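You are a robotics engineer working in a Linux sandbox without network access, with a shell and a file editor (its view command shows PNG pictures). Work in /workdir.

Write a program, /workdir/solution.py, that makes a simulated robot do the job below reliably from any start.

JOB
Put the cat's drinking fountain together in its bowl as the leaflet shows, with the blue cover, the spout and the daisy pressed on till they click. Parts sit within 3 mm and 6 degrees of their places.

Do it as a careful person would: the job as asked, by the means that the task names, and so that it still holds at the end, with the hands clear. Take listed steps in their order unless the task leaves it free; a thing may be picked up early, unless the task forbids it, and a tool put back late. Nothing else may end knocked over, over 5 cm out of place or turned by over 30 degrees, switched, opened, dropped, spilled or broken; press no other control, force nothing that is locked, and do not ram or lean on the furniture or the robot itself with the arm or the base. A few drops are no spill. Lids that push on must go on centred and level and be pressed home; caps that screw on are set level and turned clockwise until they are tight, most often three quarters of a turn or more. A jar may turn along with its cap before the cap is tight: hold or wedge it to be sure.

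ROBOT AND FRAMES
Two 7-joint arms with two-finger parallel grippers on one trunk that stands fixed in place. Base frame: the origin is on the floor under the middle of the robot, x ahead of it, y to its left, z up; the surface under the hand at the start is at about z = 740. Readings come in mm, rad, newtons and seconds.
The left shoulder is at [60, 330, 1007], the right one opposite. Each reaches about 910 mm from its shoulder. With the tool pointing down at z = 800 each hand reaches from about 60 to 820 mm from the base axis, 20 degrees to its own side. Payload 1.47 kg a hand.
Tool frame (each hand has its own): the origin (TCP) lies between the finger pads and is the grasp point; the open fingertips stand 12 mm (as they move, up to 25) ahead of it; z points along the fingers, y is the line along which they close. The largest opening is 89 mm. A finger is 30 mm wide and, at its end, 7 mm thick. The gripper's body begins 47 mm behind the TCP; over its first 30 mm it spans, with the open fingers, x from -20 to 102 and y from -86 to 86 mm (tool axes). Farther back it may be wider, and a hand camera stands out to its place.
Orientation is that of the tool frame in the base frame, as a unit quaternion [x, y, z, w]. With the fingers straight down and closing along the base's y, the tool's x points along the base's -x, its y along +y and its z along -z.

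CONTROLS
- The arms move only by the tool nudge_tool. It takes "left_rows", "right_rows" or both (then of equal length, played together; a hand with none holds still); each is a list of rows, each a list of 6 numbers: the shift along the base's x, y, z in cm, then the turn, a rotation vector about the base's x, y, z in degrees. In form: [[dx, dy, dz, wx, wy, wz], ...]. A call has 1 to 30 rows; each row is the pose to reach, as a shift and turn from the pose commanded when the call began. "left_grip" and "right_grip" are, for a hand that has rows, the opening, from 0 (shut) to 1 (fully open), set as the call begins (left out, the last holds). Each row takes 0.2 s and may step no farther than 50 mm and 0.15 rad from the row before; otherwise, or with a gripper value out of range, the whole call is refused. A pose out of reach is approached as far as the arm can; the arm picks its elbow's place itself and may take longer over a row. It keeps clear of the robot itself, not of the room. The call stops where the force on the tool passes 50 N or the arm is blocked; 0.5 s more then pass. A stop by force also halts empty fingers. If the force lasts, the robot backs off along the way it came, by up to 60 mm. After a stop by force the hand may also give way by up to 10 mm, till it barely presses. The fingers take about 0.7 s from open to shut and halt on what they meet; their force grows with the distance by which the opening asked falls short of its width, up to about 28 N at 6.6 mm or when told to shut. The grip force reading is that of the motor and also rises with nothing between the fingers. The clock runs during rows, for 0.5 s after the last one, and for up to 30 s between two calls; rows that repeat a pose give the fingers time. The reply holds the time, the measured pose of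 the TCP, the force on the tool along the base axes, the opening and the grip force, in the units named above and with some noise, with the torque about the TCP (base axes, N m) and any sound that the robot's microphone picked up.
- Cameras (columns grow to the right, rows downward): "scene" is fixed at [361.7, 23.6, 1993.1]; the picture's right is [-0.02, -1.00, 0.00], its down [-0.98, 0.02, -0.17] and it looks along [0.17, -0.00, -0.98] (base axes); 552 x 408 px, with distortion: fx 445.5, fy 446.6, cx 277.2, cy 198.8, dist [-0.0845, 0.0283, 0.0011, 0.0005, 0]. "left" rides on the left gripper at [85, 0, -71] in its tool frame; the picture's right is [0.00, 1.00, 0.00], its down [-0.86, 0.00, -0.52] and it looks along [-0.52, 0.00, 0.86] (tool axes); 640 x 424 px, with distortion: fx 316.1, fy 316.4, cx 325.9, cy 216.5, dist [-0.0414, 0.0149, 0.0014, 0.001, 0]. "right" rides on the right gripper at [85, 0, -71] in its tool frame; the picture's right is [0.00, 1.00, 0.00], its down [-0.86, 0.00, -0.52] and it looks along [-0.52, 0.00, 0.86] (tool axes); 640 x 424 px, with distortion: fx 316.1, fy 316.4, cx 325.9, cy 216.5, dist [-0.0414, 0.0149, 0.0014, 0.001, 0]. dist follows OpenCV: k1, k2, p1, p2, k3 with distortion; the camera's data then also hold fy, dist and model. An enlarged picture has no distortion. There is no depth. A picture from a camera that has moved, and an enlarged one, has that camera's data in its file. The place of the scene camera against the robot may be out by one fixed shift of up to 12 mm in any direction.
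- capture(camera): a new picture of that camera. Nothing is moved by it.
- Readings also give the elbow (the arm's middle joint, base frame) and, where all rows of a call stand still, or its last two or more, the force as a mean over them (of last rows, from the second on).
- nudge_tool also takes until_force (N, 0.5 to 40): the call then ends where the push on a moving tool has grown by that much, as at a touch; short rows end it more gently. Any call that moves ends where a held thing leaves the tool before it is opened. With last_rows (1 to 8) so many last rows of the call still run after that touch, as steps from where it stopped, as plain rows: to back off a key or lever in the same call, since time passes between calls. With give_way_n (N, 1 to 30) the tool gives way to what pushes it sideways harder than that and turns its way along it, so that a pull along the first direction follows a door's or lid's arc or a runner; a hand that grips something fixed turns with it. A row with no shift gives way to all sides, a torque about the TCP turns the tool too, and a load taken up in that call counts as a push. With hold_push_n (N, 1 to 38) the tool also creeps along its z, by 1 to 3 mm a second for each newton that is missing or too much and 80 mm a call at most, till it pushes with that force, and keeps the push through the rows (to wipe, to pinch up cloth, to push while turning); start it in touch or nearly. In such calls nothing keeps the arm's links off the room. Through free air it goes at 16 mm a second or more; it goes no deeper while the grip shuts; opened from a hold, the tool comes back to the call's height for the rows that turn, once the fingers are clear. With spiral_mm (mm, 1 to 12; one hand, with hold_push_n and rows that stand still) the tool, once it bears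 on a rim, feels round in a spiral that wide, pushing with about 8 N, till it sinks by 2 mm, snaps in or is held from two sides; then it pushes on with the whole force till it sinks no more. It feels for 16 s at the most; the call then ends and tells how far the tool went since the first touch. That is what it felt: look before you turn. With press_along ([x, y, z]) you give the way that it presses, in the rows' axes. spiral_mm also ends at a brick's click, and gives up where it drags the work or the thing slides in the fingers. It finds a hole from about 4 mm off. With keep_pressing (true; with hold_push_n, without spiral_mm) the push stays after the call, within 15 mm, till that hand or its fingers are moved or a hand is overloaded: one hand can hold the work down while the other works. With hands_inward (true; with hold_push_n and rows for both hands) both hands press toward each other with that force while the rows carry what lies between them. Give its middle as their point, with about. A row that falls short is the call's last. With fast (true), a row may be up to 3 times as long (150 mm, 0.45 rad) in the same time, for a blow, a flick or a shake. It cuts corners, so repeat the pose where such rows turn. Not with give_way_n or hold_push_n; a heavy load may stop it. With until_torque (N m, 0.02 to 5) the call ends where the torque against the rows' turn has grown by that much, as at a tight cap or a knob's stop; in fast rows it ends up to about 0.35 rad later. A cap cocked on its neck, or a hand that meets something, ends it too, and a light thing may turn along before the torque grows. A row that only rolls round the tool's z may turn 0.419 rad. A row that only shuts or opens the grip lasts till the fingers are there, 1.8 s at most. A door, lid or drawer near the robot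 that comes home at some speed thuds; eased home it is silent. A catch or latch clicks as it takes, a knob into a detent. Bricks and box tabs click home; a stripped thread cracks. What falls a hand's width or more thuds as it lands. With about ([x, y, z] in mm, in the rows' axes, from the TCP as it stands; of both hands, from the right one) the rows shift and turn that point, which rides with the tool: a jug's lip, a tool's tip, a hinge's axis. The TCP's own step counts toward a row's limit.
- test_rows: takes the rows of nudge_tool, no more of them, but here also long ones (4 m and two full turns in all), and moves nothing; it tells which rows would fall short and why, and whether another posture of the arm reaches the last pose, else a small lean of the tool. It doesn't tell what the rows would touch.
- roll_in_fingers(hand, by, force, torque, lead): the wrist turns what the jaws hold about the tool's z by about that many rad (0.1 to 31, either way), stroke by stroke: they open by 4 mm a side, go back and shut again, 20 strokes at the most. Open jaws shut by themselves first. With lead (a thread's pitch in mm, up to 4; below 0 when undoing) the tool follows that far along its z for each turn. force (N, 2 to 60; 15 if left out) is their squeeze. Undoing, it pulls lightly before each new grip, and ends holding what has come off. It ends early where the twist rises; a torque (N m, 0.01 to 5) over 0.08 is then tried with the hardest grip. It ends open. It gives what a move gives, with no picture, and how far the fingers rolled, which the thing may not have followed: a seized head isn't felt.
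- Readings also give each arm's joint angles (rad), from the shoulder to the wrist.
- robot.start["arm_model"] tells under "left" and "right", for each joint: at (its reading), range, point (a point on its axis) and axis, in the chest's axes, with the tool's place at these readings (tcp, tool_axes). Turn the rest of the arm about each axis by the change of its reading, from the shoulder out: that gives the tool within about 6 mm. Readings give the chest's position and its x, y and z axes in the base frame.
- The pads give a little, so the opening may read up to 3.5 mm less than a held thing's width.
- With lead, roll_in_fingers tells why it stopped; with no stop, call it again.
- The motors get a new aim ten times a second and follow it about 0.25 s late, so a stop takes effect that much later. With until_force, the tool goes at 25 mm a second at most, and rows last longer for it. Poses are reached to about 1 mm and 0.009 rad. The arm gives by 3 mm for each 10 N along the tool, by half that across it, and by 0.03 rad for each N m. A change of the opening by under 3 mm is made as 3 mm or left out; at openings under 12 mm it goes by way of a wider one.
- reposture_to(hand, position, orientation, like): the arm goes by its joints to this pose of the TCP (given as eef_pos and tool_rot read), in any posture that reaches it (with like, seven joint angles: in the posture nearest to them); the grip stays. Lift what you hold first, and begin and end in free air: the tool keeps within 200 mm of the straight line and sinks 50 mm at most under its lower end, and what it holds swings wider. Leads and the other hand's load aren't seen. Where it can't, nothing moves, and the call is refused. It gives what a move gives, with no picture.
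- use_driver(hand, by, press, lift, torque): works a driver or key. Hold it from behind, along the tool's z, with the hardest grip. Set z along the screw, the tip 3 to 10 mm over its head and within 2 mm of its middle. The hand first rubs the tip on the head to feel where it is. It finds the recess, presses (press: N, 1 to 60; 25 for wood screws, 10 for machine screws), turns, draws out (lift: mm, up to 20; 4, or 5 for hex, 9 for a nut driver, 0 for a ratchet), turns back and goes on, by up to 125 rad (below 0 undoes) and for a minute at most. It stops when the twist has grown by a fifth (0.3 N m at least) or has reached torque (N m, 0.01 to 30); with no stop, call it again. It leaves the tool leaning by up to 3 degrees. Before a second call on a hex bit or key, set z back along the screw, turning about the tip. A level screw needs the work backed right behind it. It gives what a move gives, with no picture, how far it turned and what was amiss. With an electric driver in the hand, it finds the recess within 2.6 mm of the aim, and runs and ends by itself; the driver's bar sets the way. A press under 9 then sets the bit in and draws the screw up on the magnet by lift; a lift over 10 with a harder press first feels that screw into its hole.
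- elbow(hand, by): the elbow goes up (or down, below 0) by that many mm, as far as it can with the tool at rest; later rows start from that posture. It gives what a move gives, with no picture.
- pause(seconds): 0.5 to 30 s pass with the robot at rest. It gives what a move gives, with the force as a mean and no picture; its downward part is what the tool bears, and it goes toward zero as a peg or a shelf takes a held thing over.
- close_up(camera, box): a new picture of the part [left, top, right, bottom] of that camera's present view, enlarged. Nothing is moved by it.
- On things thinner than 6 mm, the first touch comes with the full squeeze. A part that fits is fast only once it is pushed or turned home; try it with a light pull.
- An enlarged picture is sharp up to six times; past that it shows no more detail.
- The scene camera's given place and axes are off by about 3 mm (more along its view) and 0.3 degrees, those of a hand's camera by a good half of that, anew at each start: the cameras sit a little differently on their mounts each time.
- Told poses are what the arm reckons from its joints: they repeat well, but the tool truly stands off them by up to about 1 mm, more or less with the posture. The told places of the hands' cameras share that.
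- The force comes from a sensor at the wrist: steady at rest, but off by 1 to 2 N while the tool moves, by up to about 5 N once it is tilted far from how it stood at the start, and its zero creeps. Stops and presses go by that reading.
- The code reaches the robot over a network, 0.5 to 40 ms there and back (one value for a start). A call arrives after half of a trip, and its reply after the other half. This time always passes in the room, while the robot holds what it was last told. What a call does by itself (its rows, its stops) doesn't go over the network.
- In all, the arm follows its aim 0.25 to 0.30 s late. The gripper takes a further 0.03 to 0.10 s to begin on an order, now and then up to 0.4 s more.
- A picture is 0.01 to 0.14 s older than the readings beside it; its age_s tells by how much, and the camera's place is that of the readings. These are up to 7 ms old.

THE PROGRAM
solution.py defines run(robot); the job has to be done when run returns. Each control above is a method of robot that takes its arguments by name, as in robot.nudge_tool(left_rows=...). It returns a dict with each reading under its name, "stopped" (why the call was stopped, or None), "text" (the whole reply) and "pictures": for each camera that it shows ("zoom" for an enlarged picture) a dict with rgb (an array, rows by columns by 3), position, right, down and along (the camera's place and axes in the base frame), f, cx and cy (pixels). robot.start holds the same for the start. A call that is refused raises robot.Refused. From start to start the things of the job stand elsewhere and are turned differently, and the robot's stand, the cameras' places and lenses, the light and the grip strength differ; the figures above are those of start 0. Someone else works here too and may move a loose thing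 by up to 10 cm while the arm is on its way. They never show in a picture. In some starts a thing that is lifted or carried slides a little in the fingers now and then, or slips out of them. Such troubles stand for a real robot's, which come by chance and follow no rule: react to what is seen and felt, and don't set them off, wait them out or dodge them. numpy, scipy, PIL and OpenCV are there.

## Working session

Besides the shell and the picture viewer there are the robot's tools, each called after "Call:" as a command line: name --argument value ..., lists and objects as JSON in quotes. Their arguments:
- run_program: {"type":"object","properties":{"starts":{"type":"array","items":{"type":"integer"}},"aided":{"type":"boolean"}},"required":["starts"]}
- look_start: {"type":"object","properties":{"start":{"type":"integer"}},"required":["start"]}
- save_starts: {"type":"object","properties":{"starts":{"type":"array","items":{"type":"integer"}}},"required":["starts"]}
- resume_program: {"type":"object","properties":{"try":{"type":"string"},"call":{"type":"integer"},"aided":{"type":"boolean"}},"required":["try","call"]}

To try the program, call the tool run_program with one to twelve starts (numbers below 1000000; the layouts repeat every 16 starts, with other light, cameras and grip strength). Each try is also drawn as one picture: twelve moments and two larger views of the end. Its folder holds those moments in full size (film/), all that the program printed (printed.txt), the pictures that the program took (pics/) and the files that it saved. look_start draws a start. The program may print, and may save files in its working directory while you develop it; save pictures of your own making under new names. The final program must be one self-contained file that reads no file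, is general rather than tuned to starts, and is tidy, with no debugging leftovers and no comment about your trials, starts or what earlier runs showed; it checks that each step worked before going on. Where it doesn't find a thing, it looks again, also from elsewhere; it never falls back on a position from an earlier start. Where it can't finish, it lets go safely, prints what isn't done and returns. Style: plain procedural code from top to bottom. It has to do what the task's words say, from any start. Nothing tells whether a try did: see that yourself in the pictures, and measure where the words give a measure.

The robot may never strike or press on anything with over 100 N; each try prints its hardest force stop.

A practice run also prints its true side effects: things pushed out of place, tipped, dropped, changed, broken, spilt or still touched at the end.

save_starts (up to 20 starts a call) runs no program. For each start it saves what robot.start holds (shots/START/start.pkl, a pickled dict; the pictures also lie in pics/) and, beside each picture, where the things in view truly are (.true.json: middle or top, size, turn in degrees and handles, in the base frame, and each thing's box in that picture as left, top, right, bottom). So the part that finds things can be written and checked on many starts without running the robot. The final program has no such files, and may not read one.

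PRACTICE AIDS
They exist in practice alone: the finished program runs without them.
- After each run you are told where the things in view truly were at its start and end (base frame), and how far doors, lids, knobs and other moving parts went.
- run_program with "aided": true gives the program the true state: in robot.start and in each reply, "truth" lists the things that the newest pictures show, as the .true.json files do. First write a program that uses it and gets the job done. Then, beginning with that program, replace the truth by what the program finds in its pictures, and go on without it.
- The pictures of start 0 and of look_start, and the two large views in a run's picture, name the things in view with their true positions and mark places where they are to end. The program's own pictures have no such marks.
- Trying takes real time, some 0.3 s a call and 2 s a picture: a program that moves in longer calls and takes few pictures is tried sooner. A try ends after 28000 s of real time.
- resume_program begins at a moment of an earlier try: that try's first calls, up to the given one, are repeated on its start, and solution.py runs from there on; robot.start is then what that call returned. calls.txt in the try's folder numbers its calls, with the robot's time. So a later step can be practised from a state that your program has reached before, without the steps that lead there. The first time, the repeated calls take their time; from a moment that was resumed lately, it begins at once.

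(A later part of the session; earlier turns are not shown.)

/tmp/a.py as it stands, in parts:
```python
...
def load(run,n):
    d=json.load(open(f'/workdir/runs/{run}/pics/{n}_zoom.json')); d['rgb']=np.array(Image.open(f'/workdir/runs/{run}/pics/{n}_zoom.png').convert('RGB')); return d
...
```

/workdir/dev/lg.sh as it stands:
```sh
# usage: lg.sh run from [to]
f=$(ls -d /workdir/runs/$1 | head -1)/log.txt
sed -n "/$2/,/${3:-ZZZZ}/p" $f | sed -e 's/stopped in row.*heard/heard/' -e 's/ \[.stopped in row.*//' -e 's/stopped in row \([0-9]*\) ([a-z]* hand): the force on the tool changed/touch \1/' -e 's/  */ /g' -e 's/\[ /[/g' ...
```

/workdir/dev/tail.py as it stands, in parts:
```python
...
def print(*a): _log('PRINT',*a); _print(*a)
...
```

Call:
run_program --starts '[0,3,6]' --aided true

```text
start 0: the program ran to its end; ended at 369 s after 181 calls; force stops 0; side effects: none; picture: runs/025_start0/film.png
truly, at the start (base frame, mm): cordless pump motor middle [555.0, 206.0, 756.0], turned 174.0 degrees; pump rotor middle [425.0, -96.0, 753.0], turned -178.0 degrees; foam ring middle [462.0, 99.0, 749.0], turned -107.0 degrees; filter tray middle [768.0, 250.0, 753.0], turned 12.0 degrees; carbon filter middle [575.0, 386.0, 752.0], turned 163.0 degrees; carbon filter middle [486.0, -357.0, 752.0], turned -124.0 degrees; drinking dish middle [839.0, -380.0, 748.0], turned 30.0 degrees; rotor cover middle [490.0, -96.0, 753.0], turned 33.0 degrees; riser spout middle [569.0, -146.0, 779.0], turned -101.0 degrees; plastic daisy middle [836.0, -29.0, 754.0], turned 122.0 degrees; fountain bowl middle [630.0, 0.0, 785.0], turned -90.0 degrees
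truly, at the end (base frame, mm): cordless pump motor middle [695.0, 318.0, 756.0], turned -108.0 degrees; pump rotor middle [425.0, -96.0, 753.0], turned -178.0 degrees; foam ring middle [462.0, 99.0, 749.0], turned -107.0 degrees; filter tray middle [781.0, 242.0, 753.0], turned 11.0 degrees; carbon filter middle [576.0, 386.0, 752.0], turned 163.0 degrees; carbon filter middle [486.0, -357.0, 752.0], turned -124.0 degrees; drinking dish middle [839.0, -380.0, 748.0], turned 30.0 degrees; rotor cover middle [490.0, -96.0, 753.0], turned 33.0 degrees; riser spout middle [569.0, -146.0, 779.0], turned -101.0 degrees; plastic daisy middle [836.0, -29.0, 754.0], turned 122.0 degrees
Setback: the motor slipped out of the fingers.
Setback: the motor slipped out of the fingers.
Setback: the motor slipped out of the fingers.
Setback: the arm falls short of its aim.
Setback: the arm falls short of its aim.
Setback: the arm falls short of its aim.
Setback: the arm falls short of its aim.
Setback: the arm falls short of its aim.
Giving up: the motor didn't get into its place.
Not done: the motor is not in place; the rotor is not in place; the cover is not in place; the foam ring is not in place; the spout is not in place; the tray is not in place; the first filter is not in place; the second filter is not in place; the dish is not in place; the daisy is not in place.

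start 3: the program ran to its end; ended at 111 s after 47 calls; force stops 0; side effects: none; picture: runs/025_start3/film.png
truly, at the start (base frame, mm): cordless pump motor middle [724.0, 83.0, 756.0], turned 92.0 degrees; pump rotor middle [582.0, 83.0, 753.0], turned -11.0 degrees; foam ring middle [451.0, 99.0, 749.0], turned -78.0 degrees; filter tray middle [846.0, 248.0, 753.0], turned -95.0 degrees; carbon filter middle [498.0, 232.0, 752.0], turned 93.0 degrees; carbon filter middle [387.0, -248.0, 752.0], turned -104.0 degrees; drinking dish middle [740.0, -508.0, 748.0], turned 83.0 degrees; rotor cover middle [473.0, -122.0, 753.0], turned -15.0 degrees; riser spout middle [657.0, -228.0, 779.0], turned -115.0 degrees; plastic daisy middle [774.0, -64.0, 754.0], turned 112.0 degrees; fountain bowl middle [630.0, -100.0, 785.0], turned -90.0 degrees
truly, at the end (base frame, mm): cordless pump motor middle [611.0, 52.0, 760.0], turned 95.0 degrees; pump rotor middle [582.0, 83.0, 753.0], turned -11.0 degrees; foam ring middle [451.0, 99.0, 749.0], turned -78.0 degrees; filter tray middle [846.0, 248.0, 753.0], turned -95.0 degrees; carbon filter middle [498.0, 232.0, 752.0], turned 93.0 degrees; carbon filter middle [387.0, -248.0, 752.0], turned -104.0 degrees; drinking dish middle [740.0, -508.0, 748.0], turned 83.0 degrees; rotor cover middle [473.0, -122.0, 753.0], turned -15.0 degrees; riser spout middle [657.0, -228.0, 779.0], turned -115.0 degrees; plastic daisy middle [774.0, -64.0, 754.0], turned 112.0 degrees
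Setback: the motor slipped out of the fingers.
Setback: the motor can't be taken where it lies.
Setback: the motor can't be taken where it lies.
Setback: the motor can't be taken where it lies.
Setback: the motor can't be taken where it lies.
Setback: the motor can't be taken where it lies.
Setback: the motor can't be taken where it lies.
Setback: the motor can't be taken where it lies.
Setback: the motor can't be taken where it lies.
Setback: the motor can't be taken where it lies.
Giving up: the motor didn't get into its place.
Not done: the motor is not in place; the rotor is not in place; the cover is not in place; the foam ring is not in place; the spout is not in place; the tray is not in place; the first filter is not in place; the second filter is not in place; the dish is not in place; the daisy is not in place.

start 6: the program ran to its end; ended at 341 s after 168 calls; force stops 0; side effects: none; picture: runs/025_start6/film.png
truly, at the start (base frame, mm): cordless pump motor middle [721.0, 116.0, 756.0], turned 43.0 degrees; pump rotor middle [546.0, 85.0, 753.0], turned -147.0 degrees; foam ring middle [811.0, -45.0, 749.0], turned -117.0 degrees; filter tray middle [768.0, 337.0, 753.0], turned 115.0 degrees; carbon filter middle [433.0, -10.0, 752.0], turned 173.0 degrees; carbon filter middle [527.0, -347.0, 752.0], turned -28.0 degrees; drinking dish middle [745.0, -379.0, 748.0], turned 61.0 degrees; rotor cover middle [476.0, 342.0, 753.0], turned -38.0 degrees; riser spout middle [594.0, -195.0, 779.0], turned -65.0 degrees; plastic daisy middle [464.0, -206.0, 754.0], turned 109.0 degrees; fountain bowl middle [630.0, -50.0, 785.0], turned -90.0 degrees
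truly, at the end (base frame, mm): cordless pump motor middle [629.0, -50.0, 764.0], turned 90.0 degrees; pump rotor middle [555.0, 48.0, 748.0], turned 152.0 degrees; foam ring middle [811.0, -45.0, 749.0], turned -117.0 degrees; filter tray middle [768.0, 337.0, 753.0], turned 115.0 degrees; carbon filter middle [433.0, -10.0, 752.0], turned 173.0 degrees; carbon filter middle [527.0, -347.0, 752.0], turned -28.0 degrees; drinking dish middle [745.0, -379.0, 748.0], turned 61.0 degrees; rotor cover middle [476.0, 342.0, 753.0], turned -38.0 degrees; riser spout middle [594.0, -195.0, 779.0], turned -65.0 degrees; plastic daisy middle [464.0, -206.0, 754.0], turned 109.0 degrees
Setback: the motor slipped out of the fingers.
Setback: the motor slipped out of the fingers.
Setback: the rotor slipped out of the fingers.
Setback: the rotor can't be taken where it lies.
Setback: the rotor can't be taken where it lies.
Setback: the rotor can't be taken where it lies.
Setback: the rotor can't be taken where it lies.
Setback: the rotor can't be taken where it lies.
Setback: the rotor can't be taken where it lies.
Setback: the rotor can't be taken where it lies.
Setback: the rotor can't be taken where it lies.
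Setback: the rotor can't be taken where it lies.
Giving up: the rotor didn't get into its place.
Not done: the rotor is not in place; the cover is not in place; the foam ring is not in place; the spout is not in place; the tray is not in place; the first filter is not in place; the second filter is not in place; the dish is not in place; the daisy is not in place.
```

```bash
cd /workdir; sh dev/lg.sh 025_start0 "PART motor" "END" | cut -c1-200 | head -90
```

```text
 34 PART motor call 19 real 27
 34 plan 0.3s motor left final grip 1 56 [555.6 206.2 777.2] beta 8 tilt 0 far 435 -> [631 -0 748.]
 39 measure motor #4 q 0.81 n 381 [555.8 206.2 739.9] yaw -5.9 lean 0.0 moved [0.2 -0 -0.1] | true d [0.8 0.2] z 740.0 yaw 174.0 tilt 0
 39 plan 0.3s motor left final grip 1 56 [555.8 206.2 777.2] beta 8 tilt 0 far 435 -> [631 -0 748.]
 46 measure motor #5 q 0.67 n 378 [555.4 206 739.9] yaw -5.8 lean 0.0 moved [-0.4 -0.2 -0.1] | true d [0.4 0 ] z 740.0 yaw 174.0 tilt 0
 54 took motor gap 40.0 in hand [-0.3 0 36.8]
 56 DROP motor [555.7 206.5 784.1] yaw -5.8 lean 0.0
 59 PRINT Setback: the motor slipped out of the fingers.
 59 PART motor call 33 real 41
 65 survey 6s {'tray': ([769.0, 250.0], 0), 'dish': ([842.0, -382.0], 0), 'first filter': ([617.0, 374.0], 0), 'second filter': ([511.0, -324.0], 0), 'daisy': ([838.
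 65 plan 1.3s motor left STAGE90 grip 1 56 [553 177.6 767.7] beta -48 tilt 50 far 354 -> [408 270 765.]
 75 measure motor #6 q 1.00 n 95 [555.1 172.1 772 ] yaw 114.8 lean 179.1 moved [-0.4 -0.2 -1 ] | true d [0.4 -1 ] z 740.0 yaw 115.0 tilt 0
 75 plan 2.4s motor left STAGE90 grip 1 56 [553.2 176.4 767 ] beta -48 tilt 47 far 354 -> [408 270 765.]
 84 measure motor #7 q 1.00 n 78 [555.3 172.3 771.2] yaw 114.8 lean 179.6 moved [0.2 0.2 -0.8] | true d [0.3 -0.9] z 740.0 yaw 115.0 tilt 0
 91 took motor gap 40.0 in hand [6 0 1.3]
 97 held #8 q 1.00 n 36 #9 q 1.00 n 51 #10 q 1.00 n 51 moved [-0.3 0.1 -0 ] [0.2 0.2 -0 ] gap 40.0 | true d [-0.1 -0.6] z 850.0 yaw 115.0 tilt 0
 107 reply [405.1, 270.4, 769.7] F [1.0, -0.1, 0.0] gap 40.0 touch; the commanded pose now lies on the ro []
 111 lowered to -0.1 off [0.4 0.3] F [1 -0.1 0 ]
 114 PART motor call 60 real 87
 114 plan 2.1s motor left final grip 1 48 [364.3 270 769.1] beta 11 tilt 55 far 139 -> [631 -0 748.]
 119 reply [355.3, 270.2, 874.1] F [-0.3, 0.1, 0.2] gap 48.4 ['left hand out of reach, approached as far as the arm can: row 17 (row 17: joint 4 at its end (1 is at 
 124 measure motor #11 q 1.00 n 90 [377.8 270.2 764.7] yaw 176.5 lean 89.1 moved [-30.2 0.2 -0.2] | true d [2.8 0.2] z 740.0 yaw -180.0 tilt 90
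 124 plan 1.7s motor left STAGE0 grip 1 56 [410.5 270.2 775.8] beta 10 tilt 45 far 475 -> [390 270 740.]
 137 measure motor #12 q 0.78 n 351 [377.8 270.1 764.2] yaw -177.7 lean 89.1 moved [0 -0.1 -0.4] | true d [2.8 0.3] z 740.0 yaw -180.0 tilt 90
 145 took motor gap 40.5 in hand [-15.6 0 31.2]
 151 held #13 q 0.66 n 328 #14 q 0.60 n 328 #15 q 0.61 n 328 moved [-0.7 -0 -0.6] [0.1 -1.6 0 ] gap 40.5 | true d [2.7 0.1] z 846.0 yaw -112.0 tilt 90
 161 reply [379.4, 269.8, 773.8] F [-0.1, -0.3, 0.2] gap 40.0 touch; the commanded pose now lies on the ro []
 164 lowered to 1.0 off [0.2 -0.3] F [-0.1 -0.3 0.2]
 168 PART motor call 82 real 130
 168 plan 0.3s motor right final grip 0 66 [390 270 776.] beta 29 tilt 0 far 609 -> [631 -0 748.]
 182 measure bowl #16 q 0.85 n 502 [630.1 0.5 740.1] yaw 90.1 lean 0.1 moved [-1.1 0.6 0.1] | true d [0.2 0.5] z 740.0 yaw -90.0 tilt 0
 186 measure motor #17 q 0.85 n 382 [389.7 270.4 740 ] yaw -179.9 lean 0.0 moved [-0.3 0.4 -0 ] | true d [-0.3 0.4] z 740.0 yaw -180.0 tilt 0
 186 plan 0.3s motor right final grip 0 66 [389.7 270.4 775.9] beta 29 tilt 0 far 609 -> [630 1 748.]
 193 measure motor #18 q 0.62 n 373 [389.5 270.2 740 ] yaw -179.8 lean 0.0 moved [-0.2 -0.2 -0 ] | true d [-0.5 0.2] z 740.0 yaw -180.0 tilt 0
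 201 took motor gap 50.0 in hand [-0.4 -0 36 ]
 207 held #19 q 0.68 n 315 #20 q 0.69 n 315 #21 q 0.69 n 315 moved [-0.1 0 -0.2] [-0 -1.1 0.1] gap 50.0 | true d [-0.6 0.5] z 845.0 yaw -180.0 tilt 0
 207 reply [416.7, 239.6, 881.5] F [0.0, 0.0, 0.2] gap 0.0 the held thing left the tool; the commanded ['heard: thud']
 208 PRINT Setback: the motor slipped out of the fingers.
 208 PART motor call 103 real 152
 215 survey 6s {'tray': ([769.0, 250.0], 0), 'dish': ([842.0, -382.0], 0), 'first filter': ([617.0, 374.0], 0), 'second filter': ([511.0, -324.0], 0), 'daisy': ([838
 215 plan 1.3s motor left STAGE90 grip 1 56 [394 258.9 767.7] beta 5 tilt 50 far 170 -> [408 270 765.]
 224 measure motor #22 q 1.00 n 95 [400 258.5 771.9] yaw 173.4 lean 179.3 moved [0.2 0.2 -1.1] | true d [1.2 -0.5] z 740.0 yaw 173.0 tilt 0
 224 plan 2.4s motor left STAGE90 grip 1 56 [395.4 259.1 766.9] beta 5 tilt 47 far 166 -> [408 270 765.]
 233 measure motor #23 q 1.00 n 78 [399.4 259 770.9] yaw 173.4 lean 179.3 moved [-0.5 0.5 -1 ] | true d [0.7 0 ] z 740.0 yaw 173.0 tilt 0
 242 took motor gap 40.0 in hand [5.8 0 1 ]
 242 reply [394.5, 259.4, 843.9] F [0.1, -0.2, 0.4] gap 0.0 he held thing left the tool; the commanded p []
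 244 PRINT Setback: the motor slipped out of the fingers.
 244 PART motor call 123 real 178
 250 survey 6s {'tray': ([769.0, 250.0], 0), 'dish': ([842.0, -382.0], 0), 'first filter': ([617.0, 374.0], 0), 'second filter': ([511.0, -324.0], 0), 'daisy': ([838
 250 plan 3.5s motor left STAGE90 grip 0 66 [706.1 320.4 773.9] beta -107 tilt 0 far 570 -> [408 270 760.]
 250 reply [622.9, 348.0, 893.8] F [-0.1, -0.3, 0.5] gap 65.9 ['left hand out of reach, approached as far as the arm can: row 26 (row 26: joint 6 at its end (1 is at
 262 reply [625.1, 348.1, 894.2] F [0.2, -0.4, 0.1] gap 65.9 ['left hand out of reach, approached as far as the arm can: row 1 (row 1: joint 6 at its end (1 is at th
 263 measure motor #24 q 0.52 n 129 #25 q 0.29 n 391 #26 q 0.57 n 228 #27 q 0.53 n 129 #28 q 0.84 n 137 [695.1 317.4 773.2] yaw -107.7 lean 179.0 moved [-6.9 9.3 13.
 263 plan 6.1s motor left STAGE180 grip 1 56 [692.3 308.4 771.4] beta 74 tilt 0 far 558 -> [390 270 773.]
 263 reply [625.9, 346.7, 895.6] F [0.4, 0.0, 0.3] gap 56.0 ['left hand out of reach, approached as far as the arm can: row 5 (row 5: joint 1, 6 at its end (1 is at 
 275 reply [627.7, 345.1, 894.4] F [0.2, -0.2, 0.1] gap 56.0 ['left hand out of reach, approached as far as the arm can: row 1 (row 1: joint 6 at its end (1 is at th
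 276 reply [629.4, 343.6, 891.1] F [0.6, -0.3, 0.4] gap 56.0 ['left hand out of reach, approached as far as the arm can: row 2 (row 2: joint 6 at its end (1 is at th
 278 reply [630.9, 343.6, 889.5] F [-0.3, -0.1, 0.4] gap 56.0 ['left hand out of reach, approached as far as the arm can: row 2 (row 2: joint 6 at its end (1 is at t
 280 reply [633.1, 342.0, 886.2] F [0.0, -0.2, 0.2] gap 56.0 ['left hand out of reach, approached as far as the arm can: row 2 (row 2: joint 6 at its end (1 is at th
 281 PRINT Setback: the arm falls short of its aim.
 281 PART motor call 144 real 211
 281 plan 6.1s motor left STAGE180 grip 1 56 [692.3 308.4 771.4] beta 74 tilt 0 far 558 -> [390 270 773.]
 281 reply [632.9, 341.2, 886.3] F [0.3, -0.1, 0.1] gap 56.0 ['left hand out of reach, approached as far as the arm can: row 4 (row 4: joint 6 at its end (1 is at th
 290 measure motor #29 q 0.99 n 98 [694.9 317.5 773.1] yaw -108.1 lean 177.0 moved [-0.3 0.1 -0.1] | true d [0.7 -1 ] z 740.0 yaw -108.0 tilt 180
 290 plan 5.7s motor left STAGE180 grip 1 56 [692.5 309.3 766.7] beta 74 tilt 4 far 548 -> [390 270 773.]
 290 reply [634.1, 339.8, 886.0] F [0.0, -0.1, 0.4] gap 56.0 ['left hand out of reach, approached as far as the arm can: row 5 (row 5: joint 6 at its end (1 is at th
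 298 reply [634.8, 338.5, 882.3] F [0.1, -0.2, 0.3] gap 56.0 ['left hand out of reach, approached as far as the arm can: row 2 (row 2: joint 6 at its end (1 is at th
 298 reply [635.5, 337.5, 877.3] F [0.0, -0.2, 0.4] gap 56.0 ['left hand out of reach, approached as far as the arm can: row 2 (row 2: joint 6 at its end (1 is at th
 299 reply [637.3, 336.0, 875.4] F [0.0, -0.2, 0.5] gap 56.0 ['left hand out of reach, approached as far as the arm can: row 2 (row 2: joint 6 at its end (1 is at th
 300 reply [638.1, 335.2, 873.0] F [-0.1, -0.1, 0.5] gap 56.0 ['left hand out of reach, approached as far as the arm can: row 2 (row 2: joint 6 at its end (1 is at t
 302 PRINT Setback: the arm falls short of its aim.
 302 PART motor call 152 real 234
 302 plan 5.7s motor left STAGE180 grip 1 56 [692.5 309.3 766.7] beta 74 tilt 4 far 548 -> [390 270 773.]
 302 reply [639.7, 333.5, 873.2] F [0.0, -0.1, 0.3] gap 56.0 ['left hand out of reach, approached as far as the arm can: row 4 (row 4: joint 6 at its end (1 is at th
 310 measure motor #30 q 1.00 n 94 [695.1 317.8 773.2] yaw -107.8 lean 179.1 moved [0.3 0.3 0.1] | true d [0.4 -0.3] z 740.0 yaw -108.0 tilt 180
 310 plan 5.9s motor left STAGE180 grip 1 56 [692.3 308.9 771.3] beta 74 tilt 1 far 552 -> [390 270 773.]
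 310 reply [639.6, 333.7, 873.2] F [0.1, -0.1, 0.4] gap 56.0 ['left hand out of reach, approached as far as the arm can: row 3 (row 3: joint 6 at its end (1 is at th
 317 reply [641.0, 331.1, 868.3] F [0.0, -0.1, 0.5] gap 56.0 ['left hand out of reach, approached as far as the arm can: row 2 (row 2: joint 6 at its end (1 is at th
 318 reply [641.5, 330.9, 865.8] F [0.1, -0.1, 0.4] gap 56.0 ['left hand out of reach, approached as far as the arm can: row 2 (row 2: joint 6 at its end (1 is at th
 319 reply [641.8, 329.7, 862.3] F [0.2, -0.1, 0.4] gap 56.0 ['left hand out of reach, approached as far as the arm can: row 2 (row 2: joint 6 at its end (1 is at th
 320 reply [641.9, 328.5, 860.0] F [0.1, 0.0, 0.5] gap 56.0 ['left hand out of reach, approached as far as the arm can: row 2 (row 2: joint 6 at its end (1 is at the
 321 PRINT Setback: the arm falls short of its aim.
 321 PART motor call 160 real 256
 321 plan 6.2s motor left STAGE180 grip 1 56 [692.3 308.9 771.3] beta 74 tilt 1 far 552 -> [390 270 773.]
 329 reply [640.5, 328.2, 873.0] F [0.1, -0.1, 0.3] gap 56.0 ['left hand out of reach, approached as far as the arm can: row 2 (row 2: joint 6 at its end (1 is at th
 331 measure motor #31 q 0.99 n 95 [695.1 317.7 773.2] yaw -107.8 lean 178.6 moved [-0 -0.1 0 ] | true d [0.5 -0.4] z 740.0 yaw -108.0 tilt 180
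 331 plan 6.0s motor left STAGE180 grip 1 56 [692.6 309.3 766.6] beta 74 tilt 2 far 552 -> [390 270 773.]
 331 reply [640.5, 327.5, 872.6] F [0.1, -0.1, 0.3] gap 56.0 ['left hand out of reach, approached as far as the arm can: row 3 (row 3: joint 6 at its end (1 is at th
 338 reply [640.8, 326.6, 868.3] F [-0.1, -0.3, 0.4] gap 56.0 ['left hand out of reach, approached as far as the arm can: row 2 (row 2: joint 6 at its end (1 is at t
 339 reply [640.9, 326.4, 865.9] F [0.2, 0.0, 0.3] gap 56.0 ['left hand out of reach, approached as far as the arm can: row 2 (row 2: joint 6 at its end (1 is at the
```

```bash
cd /workdir && sh dev/lg.sh 025_start3 "PART motor" "ZZZ" | cut -c1-200 | grep -v "can't be taken\|PART" | head -40; echo; sh dev/lg.sh 025_start6 "PART motor" "ZZZ" | cut -c1-200 | grep -v "can't be taken" | head -80
```

```text
 33 plan 0.3s motor left final grip 0 66 [722.4 83.2 775.8] beta 23 tilt 8 far 600 -> [631 -99 748.]
 47 measure bowl #4 q 0.97 n 495 [630.5 -100.1 740 ] yaw -90.0 lean 0.0 moved [-0.7 -0.7 0 ] | true d [0.6 -0.1] z 740.0 yaw -90.0 tilt 0
 51 measure motor #5 q 0.91 n 376 [724.8 82.6 740 ] yaw -88.2 lean 0.0 moved [0.5 -0.6 -0 ] | true d [0.8 -0.4] z 740.0 yaw 92.0 tilt 0
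 51 plan 0.3s motor left final grip 0 66 [722.9 82.6 775.8] beta 22 tilt 8 far 601 -> [631 -100 748.]
 58 measure motor #6 q 0.77 n 376 [724.4 82.2 740 ] yaw -88.1 lean 0.0 moved [-0.4 -0.4 -0 ] | true d [0.4 -0.8] z 740.0 yaw 92.0 tilt 0
 64 took motor gap 49.9 in hand [-3.8 -0 35.5]
 70 held #7 q 0.45 n 339 #8 q 0.68 n 333 #9 q 0.71 n 333 moved [-0.9 0.1 3.8] [-0.2 -0.4 0.1] gap 49.9 | true d [0.8 -0.2] z 842.0 yaw 92.0 tilt 1
 72 DROP motor [710.5 55.5 842 ] yaw -88.8 lean 0.5
 75 PRINT Setback: the motor slipped out of the fingers.
 81 survey 6s {'first filter': ([399.0, -208.0], 0), 'tray': ([845.0, 250.0], 0), 'second filter': ([499.0, 190.0], 0), 'dish': ([744.0, -508.0], 0), 'rotor': ([583.
 81 PRINT Giving up: the motor didn't get into its place.
 81 PRINT Not done: the motor is not in place; the rotor is not in place; the cover is not in place; the foam ring is not in place; the spout is not in place; the tr
 81 END ['bowl'] 0 
 81 true cordless pump motor [611.0, 52.0, 760.0] 95.0 90 [740.0, 780.0]
 81 true pump rotor [582.0, 83.0, 753.0] -11.0 0 [740.0, 766.0]
 81 true foam ring [451.0, 99.0, 749.0] -78.0 0 [740.0, 758.0]
 81 true filter tray [846.0, 248.0, 753.0] -95.0 0 [740.0, 766.0]
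 81 true carbon filter [498.0, 232.0, 752.0] 93.0 0 [740.0, 764.0]
 81 true carbon filter [387.0, -248.0, 752.0] -104.0 0 [740.0, 764.0]
 81 true drinking dish [740.0, -508.0, 748.0] 83.0 0 [740.0, 756.0]
 81 true rotor cover [473.0, -122.0, 753.0] -15.0 0 [740.0, 767.0]
 81 true riser spout [657.0, -228.0, 779.0] -115.0 0 [740.0, 818.0]
 81 true plastic daisy [774.0, -64.0, 754.0] 112.0 0 [740.0, 768.0]

 34 PART motor call 19 real 31
 34 plan 0.3s motor left final grip 0 66 [720.9 116.5 775.9] beta -29 tilt 4 far 604 -> [631 -51 748.]
 48 measure bowl #4 q 0.90 n 502 [631.3 -49.6 739.8] yaw -90.0 lean 0.0 moved [0.2 0.9 -0.2] | true d [1.3 0.4] z 740.0 yaw -90.0 tilt 0
 51 measure motor #5 q 0.89 n 385 [721.6 116.1 739.9] yaw 42.7 lean 0.0 moved [-0 0.3 -0.1] | true d [0.6 0.1] z 740.0 yaw 43.0 tilt 0
 51 plan 0.3s motor left final grip 0 66 [720.9 116.8 775.9] beta -29 tilt 4 far 604 -> [631 -50 748.]
 58 measure motor #6 q 0.73 n 377 [721.1 116.4 739.9] yaw 42.6 lean 0.0 moved [-0.5 0.3 -0.1] | true d [0.1 0.4] z 740.0 yaw 43.0 tilt 0
 63 took motor gap 50.0 in hand [-1.6 -0 36.1]
 69 held #7 q 0.74 n 317 #8 q 0.73 n 318 #9 q 0.72 n 318 moved [-0.2 -0.1 -0.1] [0 -0.2 -0 ] gap 50.0 | true d [0.4 0 ] z 846.0 yaw 43.0 tilt 0
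 71 DROP motor [705.9 87.9 845.8] yaw 50.6 lean 0.3
 74 PRINT Setback: the motor slipped out of the fingers.
 74 PART motor call 39 real 55
 80 survey 6s {'tray': ([768.0, 337.0], 0), 'first filter': ([491.0, -328.0], 0), 'dish': ([747.0, -380.0], 0), 'second filter': ([475.0, -16.0], 0), 'daisy': ([465.
 80 plan 1.7s motor left STAGE90 grip 0 66 [720.9 111.8 766.4] beta -53 tilt 55 far 536 -> [406 201 760.]
 91 measure motor #10 q 0.91 n 100 [723.5 107.9 772 ] yaw -161.2 lean 179.5 moved [0.7 2.1 -1 ] | true d [0.4 1 ] z 740.0 yaw 19.0 tilt 0
 91 plan 1.6s motor left STAGE90 grip 0 66 [721.5 113.9 765.4] beta -53 tilt 55 far 536 -> [406 201 760.]
 100 measure motor #11 q 0.98 n 100 [723.2 108.1 771 ] yaw -161.2 lean 179.5 moved [-0.3 0.2 -0.9] | true d [0.1 1.2] z 740.0 yaw 19.0 tilt 0
 106 took motor gap 50.0 in hand [8.6 0 1.6]
 111 held #12 q 1.00 n 66 #13 q 1.00 n 66 #14 q 1.00 n 66 moved [0.2 0 0.3] [0.2 -1.8 -0.1] gap 50.0 | true d [-0 2.3] z 849.0 yaw 19.0 tilt 0
 122 reply [399.9, 204.3, 767.1] F [-0.7, 1.1, -0.4] gap 50.0 touch; the commanded pose now lies on the ro []
 126 lowered to 0.8 off [-0.2 0.1] F [-0.7 1.1 -0.4]
 129 PART motor call 66 real 98
 129 plan 1.7s motor left STAGE0 grip 0 66 [378 216.9 769.8] beta -10 tilt 45 far 156 -> [390 210 740.]
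 139 measure motor #15 q 0.90 n 79 [379 215.9 759.6] yaw 59.7 lean 89.9 moved [-26.6 14.9 -0.3] | true d [1.6 -1.2] z 740.0 yaw 60.0 tilt 90
 139 plan 2.1s motor left STAGE0 grip 0 66 [405.8 200.3 770.3] beta -10 tilt 40 far 468 -> [390 210 740.]
 151 measure motor #16 q 0.87 n 371 [378.5 216.2 759.5] yaw 60.0 lean 90.0 moved [-0.5 0.3 -0.1] | true d [1.1 -0.8] z 740.0 yaw 60.0 tilt 90
 158 took motor gap 50.0 in hand [-16.7 -0 28.7]
 158 reply [405.3, 200.2, 837.5] F [-1.4, 0.6, -0.5] gap 0.0 he held thing left the tool; the commanded p []
 160 PRINT Setback: the motor slipped out of the fingers.
 160 PART motor call 78 real 119
 166 survey 6s {'tray': ([768.0, 337.0], 0), 'first filter': ([491.0, -328.0], 0), 'dish': ([747.0, -380.0], 0), 'second filter': ([475.0, -16.0], 0), 'daisy': ([465
 166 plan 1.7s motor left STAGE0 grip 0 66 [358.8 184.1 769.8] beta -1 tilt 45 far 156 -> [390 180 740.]
 176 measure motor #17 q 0.91 n 79 [357 185.3 759.7] yaw 63.1 lean 90.0 moved [-30.3 15.6 -0.2] | true d [1 -1.8] z 740.0 yaw 63.0 tilt 90
 176 plan 2.1s motor left STAGE0 grip 0 66 [384.6 171.3 770.4] beta -1 tilt 40 far 462 -> [390 180 740.]
 189 measure motor #18 q 0.87 n 372 [357.9 186.4 759.2] yaw 63.2 lean 89.7 moved [0.9 1.1 -0.5] | true d [2 -0.7] z 740.0 yaw 63.0 tilt 90
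 197 took motor gap 50.0 in hand [-16.9 -0 27.9]
 203 held #19 q 0.79 n 334 #20 q 0.60 n 334 #21 q 0.69 n 334 moved [-0.3 -0 0.1] [-0.1 -0.3 0.3] gap 50.0 | true d [2.3 -0.4] z 846.0 yaw 63.0 tilt 90
 213 reply [380.4, 185.2, 772.8] F [0.4, 0.3, 0.3] gap 50.0 touch; the commanded pose now lies on the ro []
 216 lowered to 1.7 off [-0.2 -0.1] F [0.4 0.3 0.3]
 219 PART motor call 106 real 160
 219 plan 0.3s motor left final grip 0 66 [390 180 776.] beta -6 tilt 0 far 287 -> [631 -50 748.]
 226 measure motor #22 q 0.92 n 382 [391 179.9 739.9] yaw 59.8 lean 0.0 moved [1 -0.1 -0.1] | true d [-0 -0.2] z 740.0 yaw 60.0 tilt 0
 226 plan 0.3s motor left final grip 0 66 [391 179.8 775.9] beta -6 tilt 0 far 288 -> [631 -50 748.]
 233 measure motor #23 q 0.67 n 374 [391.1 180.1 740 ] yaw 59.1 lean 0.0 moved [0.1 0.3 -0 ] | true d [0.1 0.1] z 740.0 yaw 60.0 tilt 0
 240 took motor gap 50.0 in hand [0.3 0 36.5]
 245 held #24 q 0.69 n 314 #25 q 0.72 n 314 #26 q 0.70 n 314 moved [-0.5 0 0.1] [-0 -0.3 -0.1] gap 50.0 | true d [0.5 0.1] z 844.0 yaw 59.0 tilt 0
 252 held #27 q 0.67 n 314 #28 q 0.69 n 302 #29 q 0.70 n 302 moved [-0.1 -0 0 ] [-0 -0.1 0.3] gap 50.0 | true d [2.1 1.1] z 845.0 yaw 90.0 tilt 1
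 253 measure bowl #30 q 0.86 n 459 [631.8 -48.5 739.6] yaw -89.7 lean 0.0 moved [0.5 1.1 -0.4] | true d [1.9 1.5] z 740.0 yaw -90.0 tilt 0
 260 held #31 q 0.69 n 314 #32 q 0.65 n 314 #33 q 0.71 n 314 moved [0.4 0 0 ] [0 0.6 -0.2] gap 50.0 | true d [1.7 1.8] z 763.0 yaw 90.0 tilt 0
 261 measure bowl #34 q 0.69 n 130 [631.3 -47.8 739.9] yaw -89.8 lean 0.0 moved [-0.5 0.7 -0.1] | true d [1.3 2.1] z 740.0 yaw -90.0 tilt 0
 264 reply [631.4, -48.2, 784.8] F [-0.6, -0.1, 0.2] gap 50.0 touch; the commanded pose now lies on the ro []
 269 lowered to 0.2 off [0.1 -0.3] F [-0.6 -0.1 0.2]
 269 eased True 0.2
 276 measure bowl #35 q 0.75 n 336 [631.9 -48.5 739.6] yaw -89.4 lean 0.0 moved [0.6 -0.6 -0.4] | true d [1.9 1.6] z 740.0 yaw -90.0 tilt 0
 278 measure motor #36 q 0.86 n 375 [631 -48.8 747.9] yaw 90.3 lean 0.2 moved [-0.9 -0.3 -0.1] | true d [2.1 1.3] z 748.0 yaw 90.0 tilt 0
 278 PART rotor call 144 real 201
 278 plan 1.0s rotor left final grip 0 34 [547 84.5 779.3] beta -1 tilt 0 far 470 -> [631 -49 762.]
 282 measure rotor #37 q 0.97 n 186 [546.8 86.2 740 ] yaw -27.2 lean 0.0 moved [-0.2 1.7 -0 ] | true d [0.8 1.2] z 740.0 yaw -147.0 tilt 0
 282 plan 1.0s rotor left final grip 0 34 [546.8 86.2 779.3] beta -1 tilt 0 far 469 -> [631 -49 762.]
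 289 measure rotor #38 q 0.94 n 192 [546.4 86.2 740 ] yaw -27.2 lean 0.0 moved [-0.4 0 -0 ] | true d [0.4 1.2] z 740.0 yaw -147.0 tilt 0
 295 took rotor gap 18.5 in hand [-0.2 -0 39.5]
 301 held #39 q 0.81 n 153 #40 q 0.97 n 153 #41 q 0.81 n 153 moved [-0.3 0.1 -0.1] [-0 0.1 -0 ] gap 18.5 | true d [0.7 0.7] z 847.0 yaw -147.0 tilt 0
 302 DROP rotor [563.4 58.8 847.1] yaw -27.7 lean 0.2
 305 PRINT Setback: the rotor slipped out of the fingers.
 305 PART rotor call 160 real 220
 310 survey 6s {'tray': ([768.0, 337.0], 0), 'first filter': ([491.0, -328.0], 0), 'dish': ([747.0, -380.0], 0), 'second filter': ([475.0, -16.0], 0), 'daisy': ([465
 310 PART rotor call 167 real 231
 310 PART rotor call 167 real 237
 310 PART rotor call 167 real 243
 310 PART rotor call 167 real 248
 310 PART rotor call 167 real 254
 310 PART rotor call 167 real 259
 310 PART rotor call 167 real 265
 310 PART rotor call 167 real 271
 310 PRINT Giving up: the rotor didn't get into its place.
 310 PRINT Not done: the rotor is not in place; the cover is not in place; the foam ring is not in place; the spout is not in place; the tray is not in place; the fi
 310 END ['bowl', 'motor'] 0 
 310 true cordless pump motor [629.0, -50.0, 764.0] 90.0 0 [748.0, 781.0]
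 310 true pump rotor [555.0, 48.0, 748.0] 152.0 77 [732.0, 764.0]
 310 true foam ring [811.0, -45.0, 749.0] -117.0 0 [740.0, 758.0]
 310 true filter tray [768.0, 337.0, 753.0] 115.0 0 [740.0, 766.0]
```

```bash
cd /workdir && for d in runs/01[5-9]* runs/02*; do [ -f $d/log.txt ] || continue; echo "$(basename $d): took $(grep -c ' took ' $d/log.txt) | $(awk '/ took /{k++; tt=$1} /DROP/{printf "(drop) "} /slipped|sit in the/{sub(/.*Setback: the /,""); sub(/ slipped.*/,"!"); sub(/ doesn.*/,"?"); printf "%s pick%d t%s; ",$0,k,tt}' $d/log.txt) | $(awk '/ took /{k++; nm=$3} /  held /{ s=$0; sub(/.*moved \[ */,"",s); sub(/\].*/,"",s); split(s,a," "); m=sqrt(a[1]^2+a[3]^2); if(m>1.8) printf "%s#%d:%.0f ",nm,k,m}' $d/log.txt)"; done
```

```text
018_start4: took 2 |   115 PRINT Trying again: the rotor! pick2 t113;  | 
019_start1: took 16 |  1478 PRINT Trying again: the daisy! pick16 t1476;  | daisy#12:4 daisy#12:11 daisy#13:10 daisy#14:10 daisy#15:2 daisy#15:12 
019_start12: took 14 |  | daisy#10:3 daisy#10:10 daisy#11:5 daisy#11:9 daisy#12:8 daisy#13:8 daisy#14:3 daisy#14:10 
019_start5: took 15 |   930 PRINT Trying again: the daisy? pick11 t925;  1078 PRINT Trying again: the daisy! pick13 t1077;  1115 PRINT Trying again: the daisy? pick14 t1110;  | daisy#12:10 daisy#15:3 daisy#15:11 
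020_start12: took 0 |  | 
021_start0: took 9 |  | tray#6:3 
021_start1: took 10 |  | 
021_start10: took 10 |  | 
021_start2: took 9 |  | 
021_start4: took 11 |   421 PRINT Trying again: the tray! pick7 t413;  | rotor#2:3 rotor#3:3 foam#5:2 spout#6:2 tray#7:2 
021_start7: took 10 |  | 
022_start0: took 13 | dish? pick10 t730;  | rotor#2:3 tray#7:3 
022_start1: took 10 | daisy! pick10 t805;  | 
022_start2: took 12 | tray! pick7 t487;  | motor#1:6 
022_start7: took 11 |  | 
023_start10: took 10 |  | 
023_start11: took 10 |  | rotor#2:4 
023_start13: took 10 |  | 
023_start15: took 10 |  | foam#4:2 
023_start3: took 10 |  | second#8:4 dish#9:2 dish#9:2 
023_start6: took 10 |  | foam#4:2 second#8:6 
023_start8: took 11 |  | 
023_start9: took 12 | tray! pick6 t418; dish! pick10 t712;  | motor#1:7 rotor#2:4 rotor#2:3 tray#7:3 
024_start1: took 10 |  | 
024_start2: took 11 |  | 
024_start4: took 13 | foam ring? pick4 t239; tray! pick7 t404; daisy? pick12 t762;  | daisy#12:12 
024_start8: took 11 |  | 
025_start0: took 5 | (drop) motor! pick1 t54; motor! pick4 t201; motor! pick5 t242;  | 
025_start3: took 1 | (drop) motor! pick1 t64;  | motor#1:4 
025_start6: took 6 | (drop) motor! pick1 t63; motor! pick3 t158; (drop) rotor! pick6 t295;  | 
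```

```bash
cd /workdir && grep -c "out of reach" runs/02[1-4]*/log.txt | grep -v ":0"; grep -h "out of reach" runs/02[1-4]*/log.txt | cut -c1-230 | head; python3 - <<'EOF'
import pickle,glob
d=pickle.load(open(sorted(glob.glob('/workdir/shots/*/start.pkl'))[0],'rb'))
for j in d['arm_model']['left']['joints'] if 'joints' in d['arm_model']['left'] else [d['arm_model']['left']]: print(j)
EOF
cat dev/t_plan.py; cat dev/t_bowl.py; grep -h " plan " runs/02[1-4]*/log.txt | sed 's/.*far \([0-9]*\).*/\1/' | sort -n | head -5
```

```text
{'at': [0.68242, -0.24295, -0.24627, 2.18812, -0.06405, 1.19014, -2.67437], 'range': [[-3.05433, 3.05433], [-2.02458, 2.05949], [-3.05433, 3.05433], [-0.05236, 3.15905], [-3.05433, 3.05433], [-1.65806, 3.10669], [-3.05433, 3.05433]], 'point': [[60.0, 330.0, 0.0], [60.0, 330.0, 0.0], [5.3, 374.5, 284.4], [51.7, 353.2, 296.6], [363.6, 201.7, 241.2], [363.6, 201.7, 241.2], [431.5, 167.5, 144.2]], 'axis': [[0.0, 0.0, -1.0], [0.6306, 0.7761, 0.0], [0.1867, -0.1517, -0.9706], [0.4279, 0.9019, -0.0587], [-0.8292, 0.4176, 0.3715], [0.45, 0.893, 0.0007], [-0.0003, -0.0006, 1.0]], 'slides': [False, False, False, False, False, False, False], 'tcp': [431.5, 167.6, -5.6], 'tool_axes': [[-1.0, -0.0004, -0.0003], [-0.0004, 1.0, 0.0006], [0.0003, 0.0006, -1.0]]}
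__name__='x'
exec(open('/workdir/dev/t_spot.py').read())
def fake(f):
    d=pickle.load(open(f,'rb')); T=d['truth']+[t for t in d['start']['truth'] if 'bowl' in t['name']]
    job=SimpleNamespace(reading=dict(d['start']),poses={},placed=['bowl'],room=[],hand=None,held=None,mounts=dict(left=NOM,right=NOM))
    for n in MODELS:
        ts=[t for t in T if t['name']==NAMES[n]]; job.poses[n]=true_pose(ts[-1 if n.startswith('sec') else 0])
    view=plan_view([as_picture(t,camera_pose(t)) for t in d['tiles']]); _,room=spot_things(view,{},job.poses,list(job.poses)); job.room=leaflet(room)
    return job
if len(sys.argv)>2:
  for f in sorted(glob.glob('runs/01[34]*/data.pkl'))[int(sys.argv[1])::int(sys.argv[2])]:
    job=fake(f); out=[]; t0=time.time()
    for n in list(MODELS)[1:]:
        s=n[:3]+':'
        for k in range(4):
            m=shut_in_by(job,n) or n
            try: p=plan_for(job,m)
            except RuntimeError as e: s+='FAIL'; job.poses[n]=seats(job,n).poses[0]; break
            g=[g['pose'] is p.grip['pose'] for g in MODELS[m]['grips']].index(True)
            if m!=n: s+='('+m+')'
            far=stretch(p.hand,p.tool); room=room_for(apply(p.tool,hand_points(p.grip['open'])),obstacles(job,m))
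            s+=f"{p.hand[0]}{length(tilt_of(p.tool)):.0f}"+(f'g{g}' if g else '')+(f'[far{far:.0f}]' if far>636 else '')+(f'[room{room:.0f}]' if room<7 else '')+('' if (not p.aside) else '>'); job.poses[m]=p.goal; job.hand=p.hand
            if (not p.aside): break
        job.placed.append(n); out.append(s)
    print(f[13:-9],'%.0fs'%(time.time()-t0),job.room[0][1][:2,3],' '.join(out),flush=True)
import sys,time
args=sys.argv[1:]; sys.argv=sys.argv[:1]
exec(open('/workdir/dev/t_plan.py').read())
rng=np.random.default_rng(0); f=sorted(glob.glob('runs/01[34]*/data.pkl'))[0]
base=fake(f)
for name in args:
    job=SimpleNamespace(**vars(base)); job.poses=dict(base.poses); job.placed=['bowl']
    for n in list(MODELS)[1:]:
        if n==name: break
        job.poses[n]=seats(job,n)[0][1]; job.placed.append(n)
    m=MODELS[name]; out=''; t=time.time()
    while len(out)<14:
        R=rests(m); rest=R[rng.integers(0 if name in('motor','cover','foam ring') else 1,2)]
        P=frame([630,0,8.2]+rng.uniform(-70,70,3)*[1,1,0],rng.uniform(0,360)*Z)@rest
        pts=apply(P,m['edges'][:,:3])
        if min(clearance(MODELS[n],job.poses[n],pts[pts[:,2]>753]).min() for n in job.placed)<1 or length(apply(P,m['middle'])[:2]-[630,0])>70: continue
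        job.poses[name]=P; out+='+' if can_take(job,name) else '-'
    print(name,out,'%.0fs'%(time.time()-t),flush=True)
229
229
242
243
262
```

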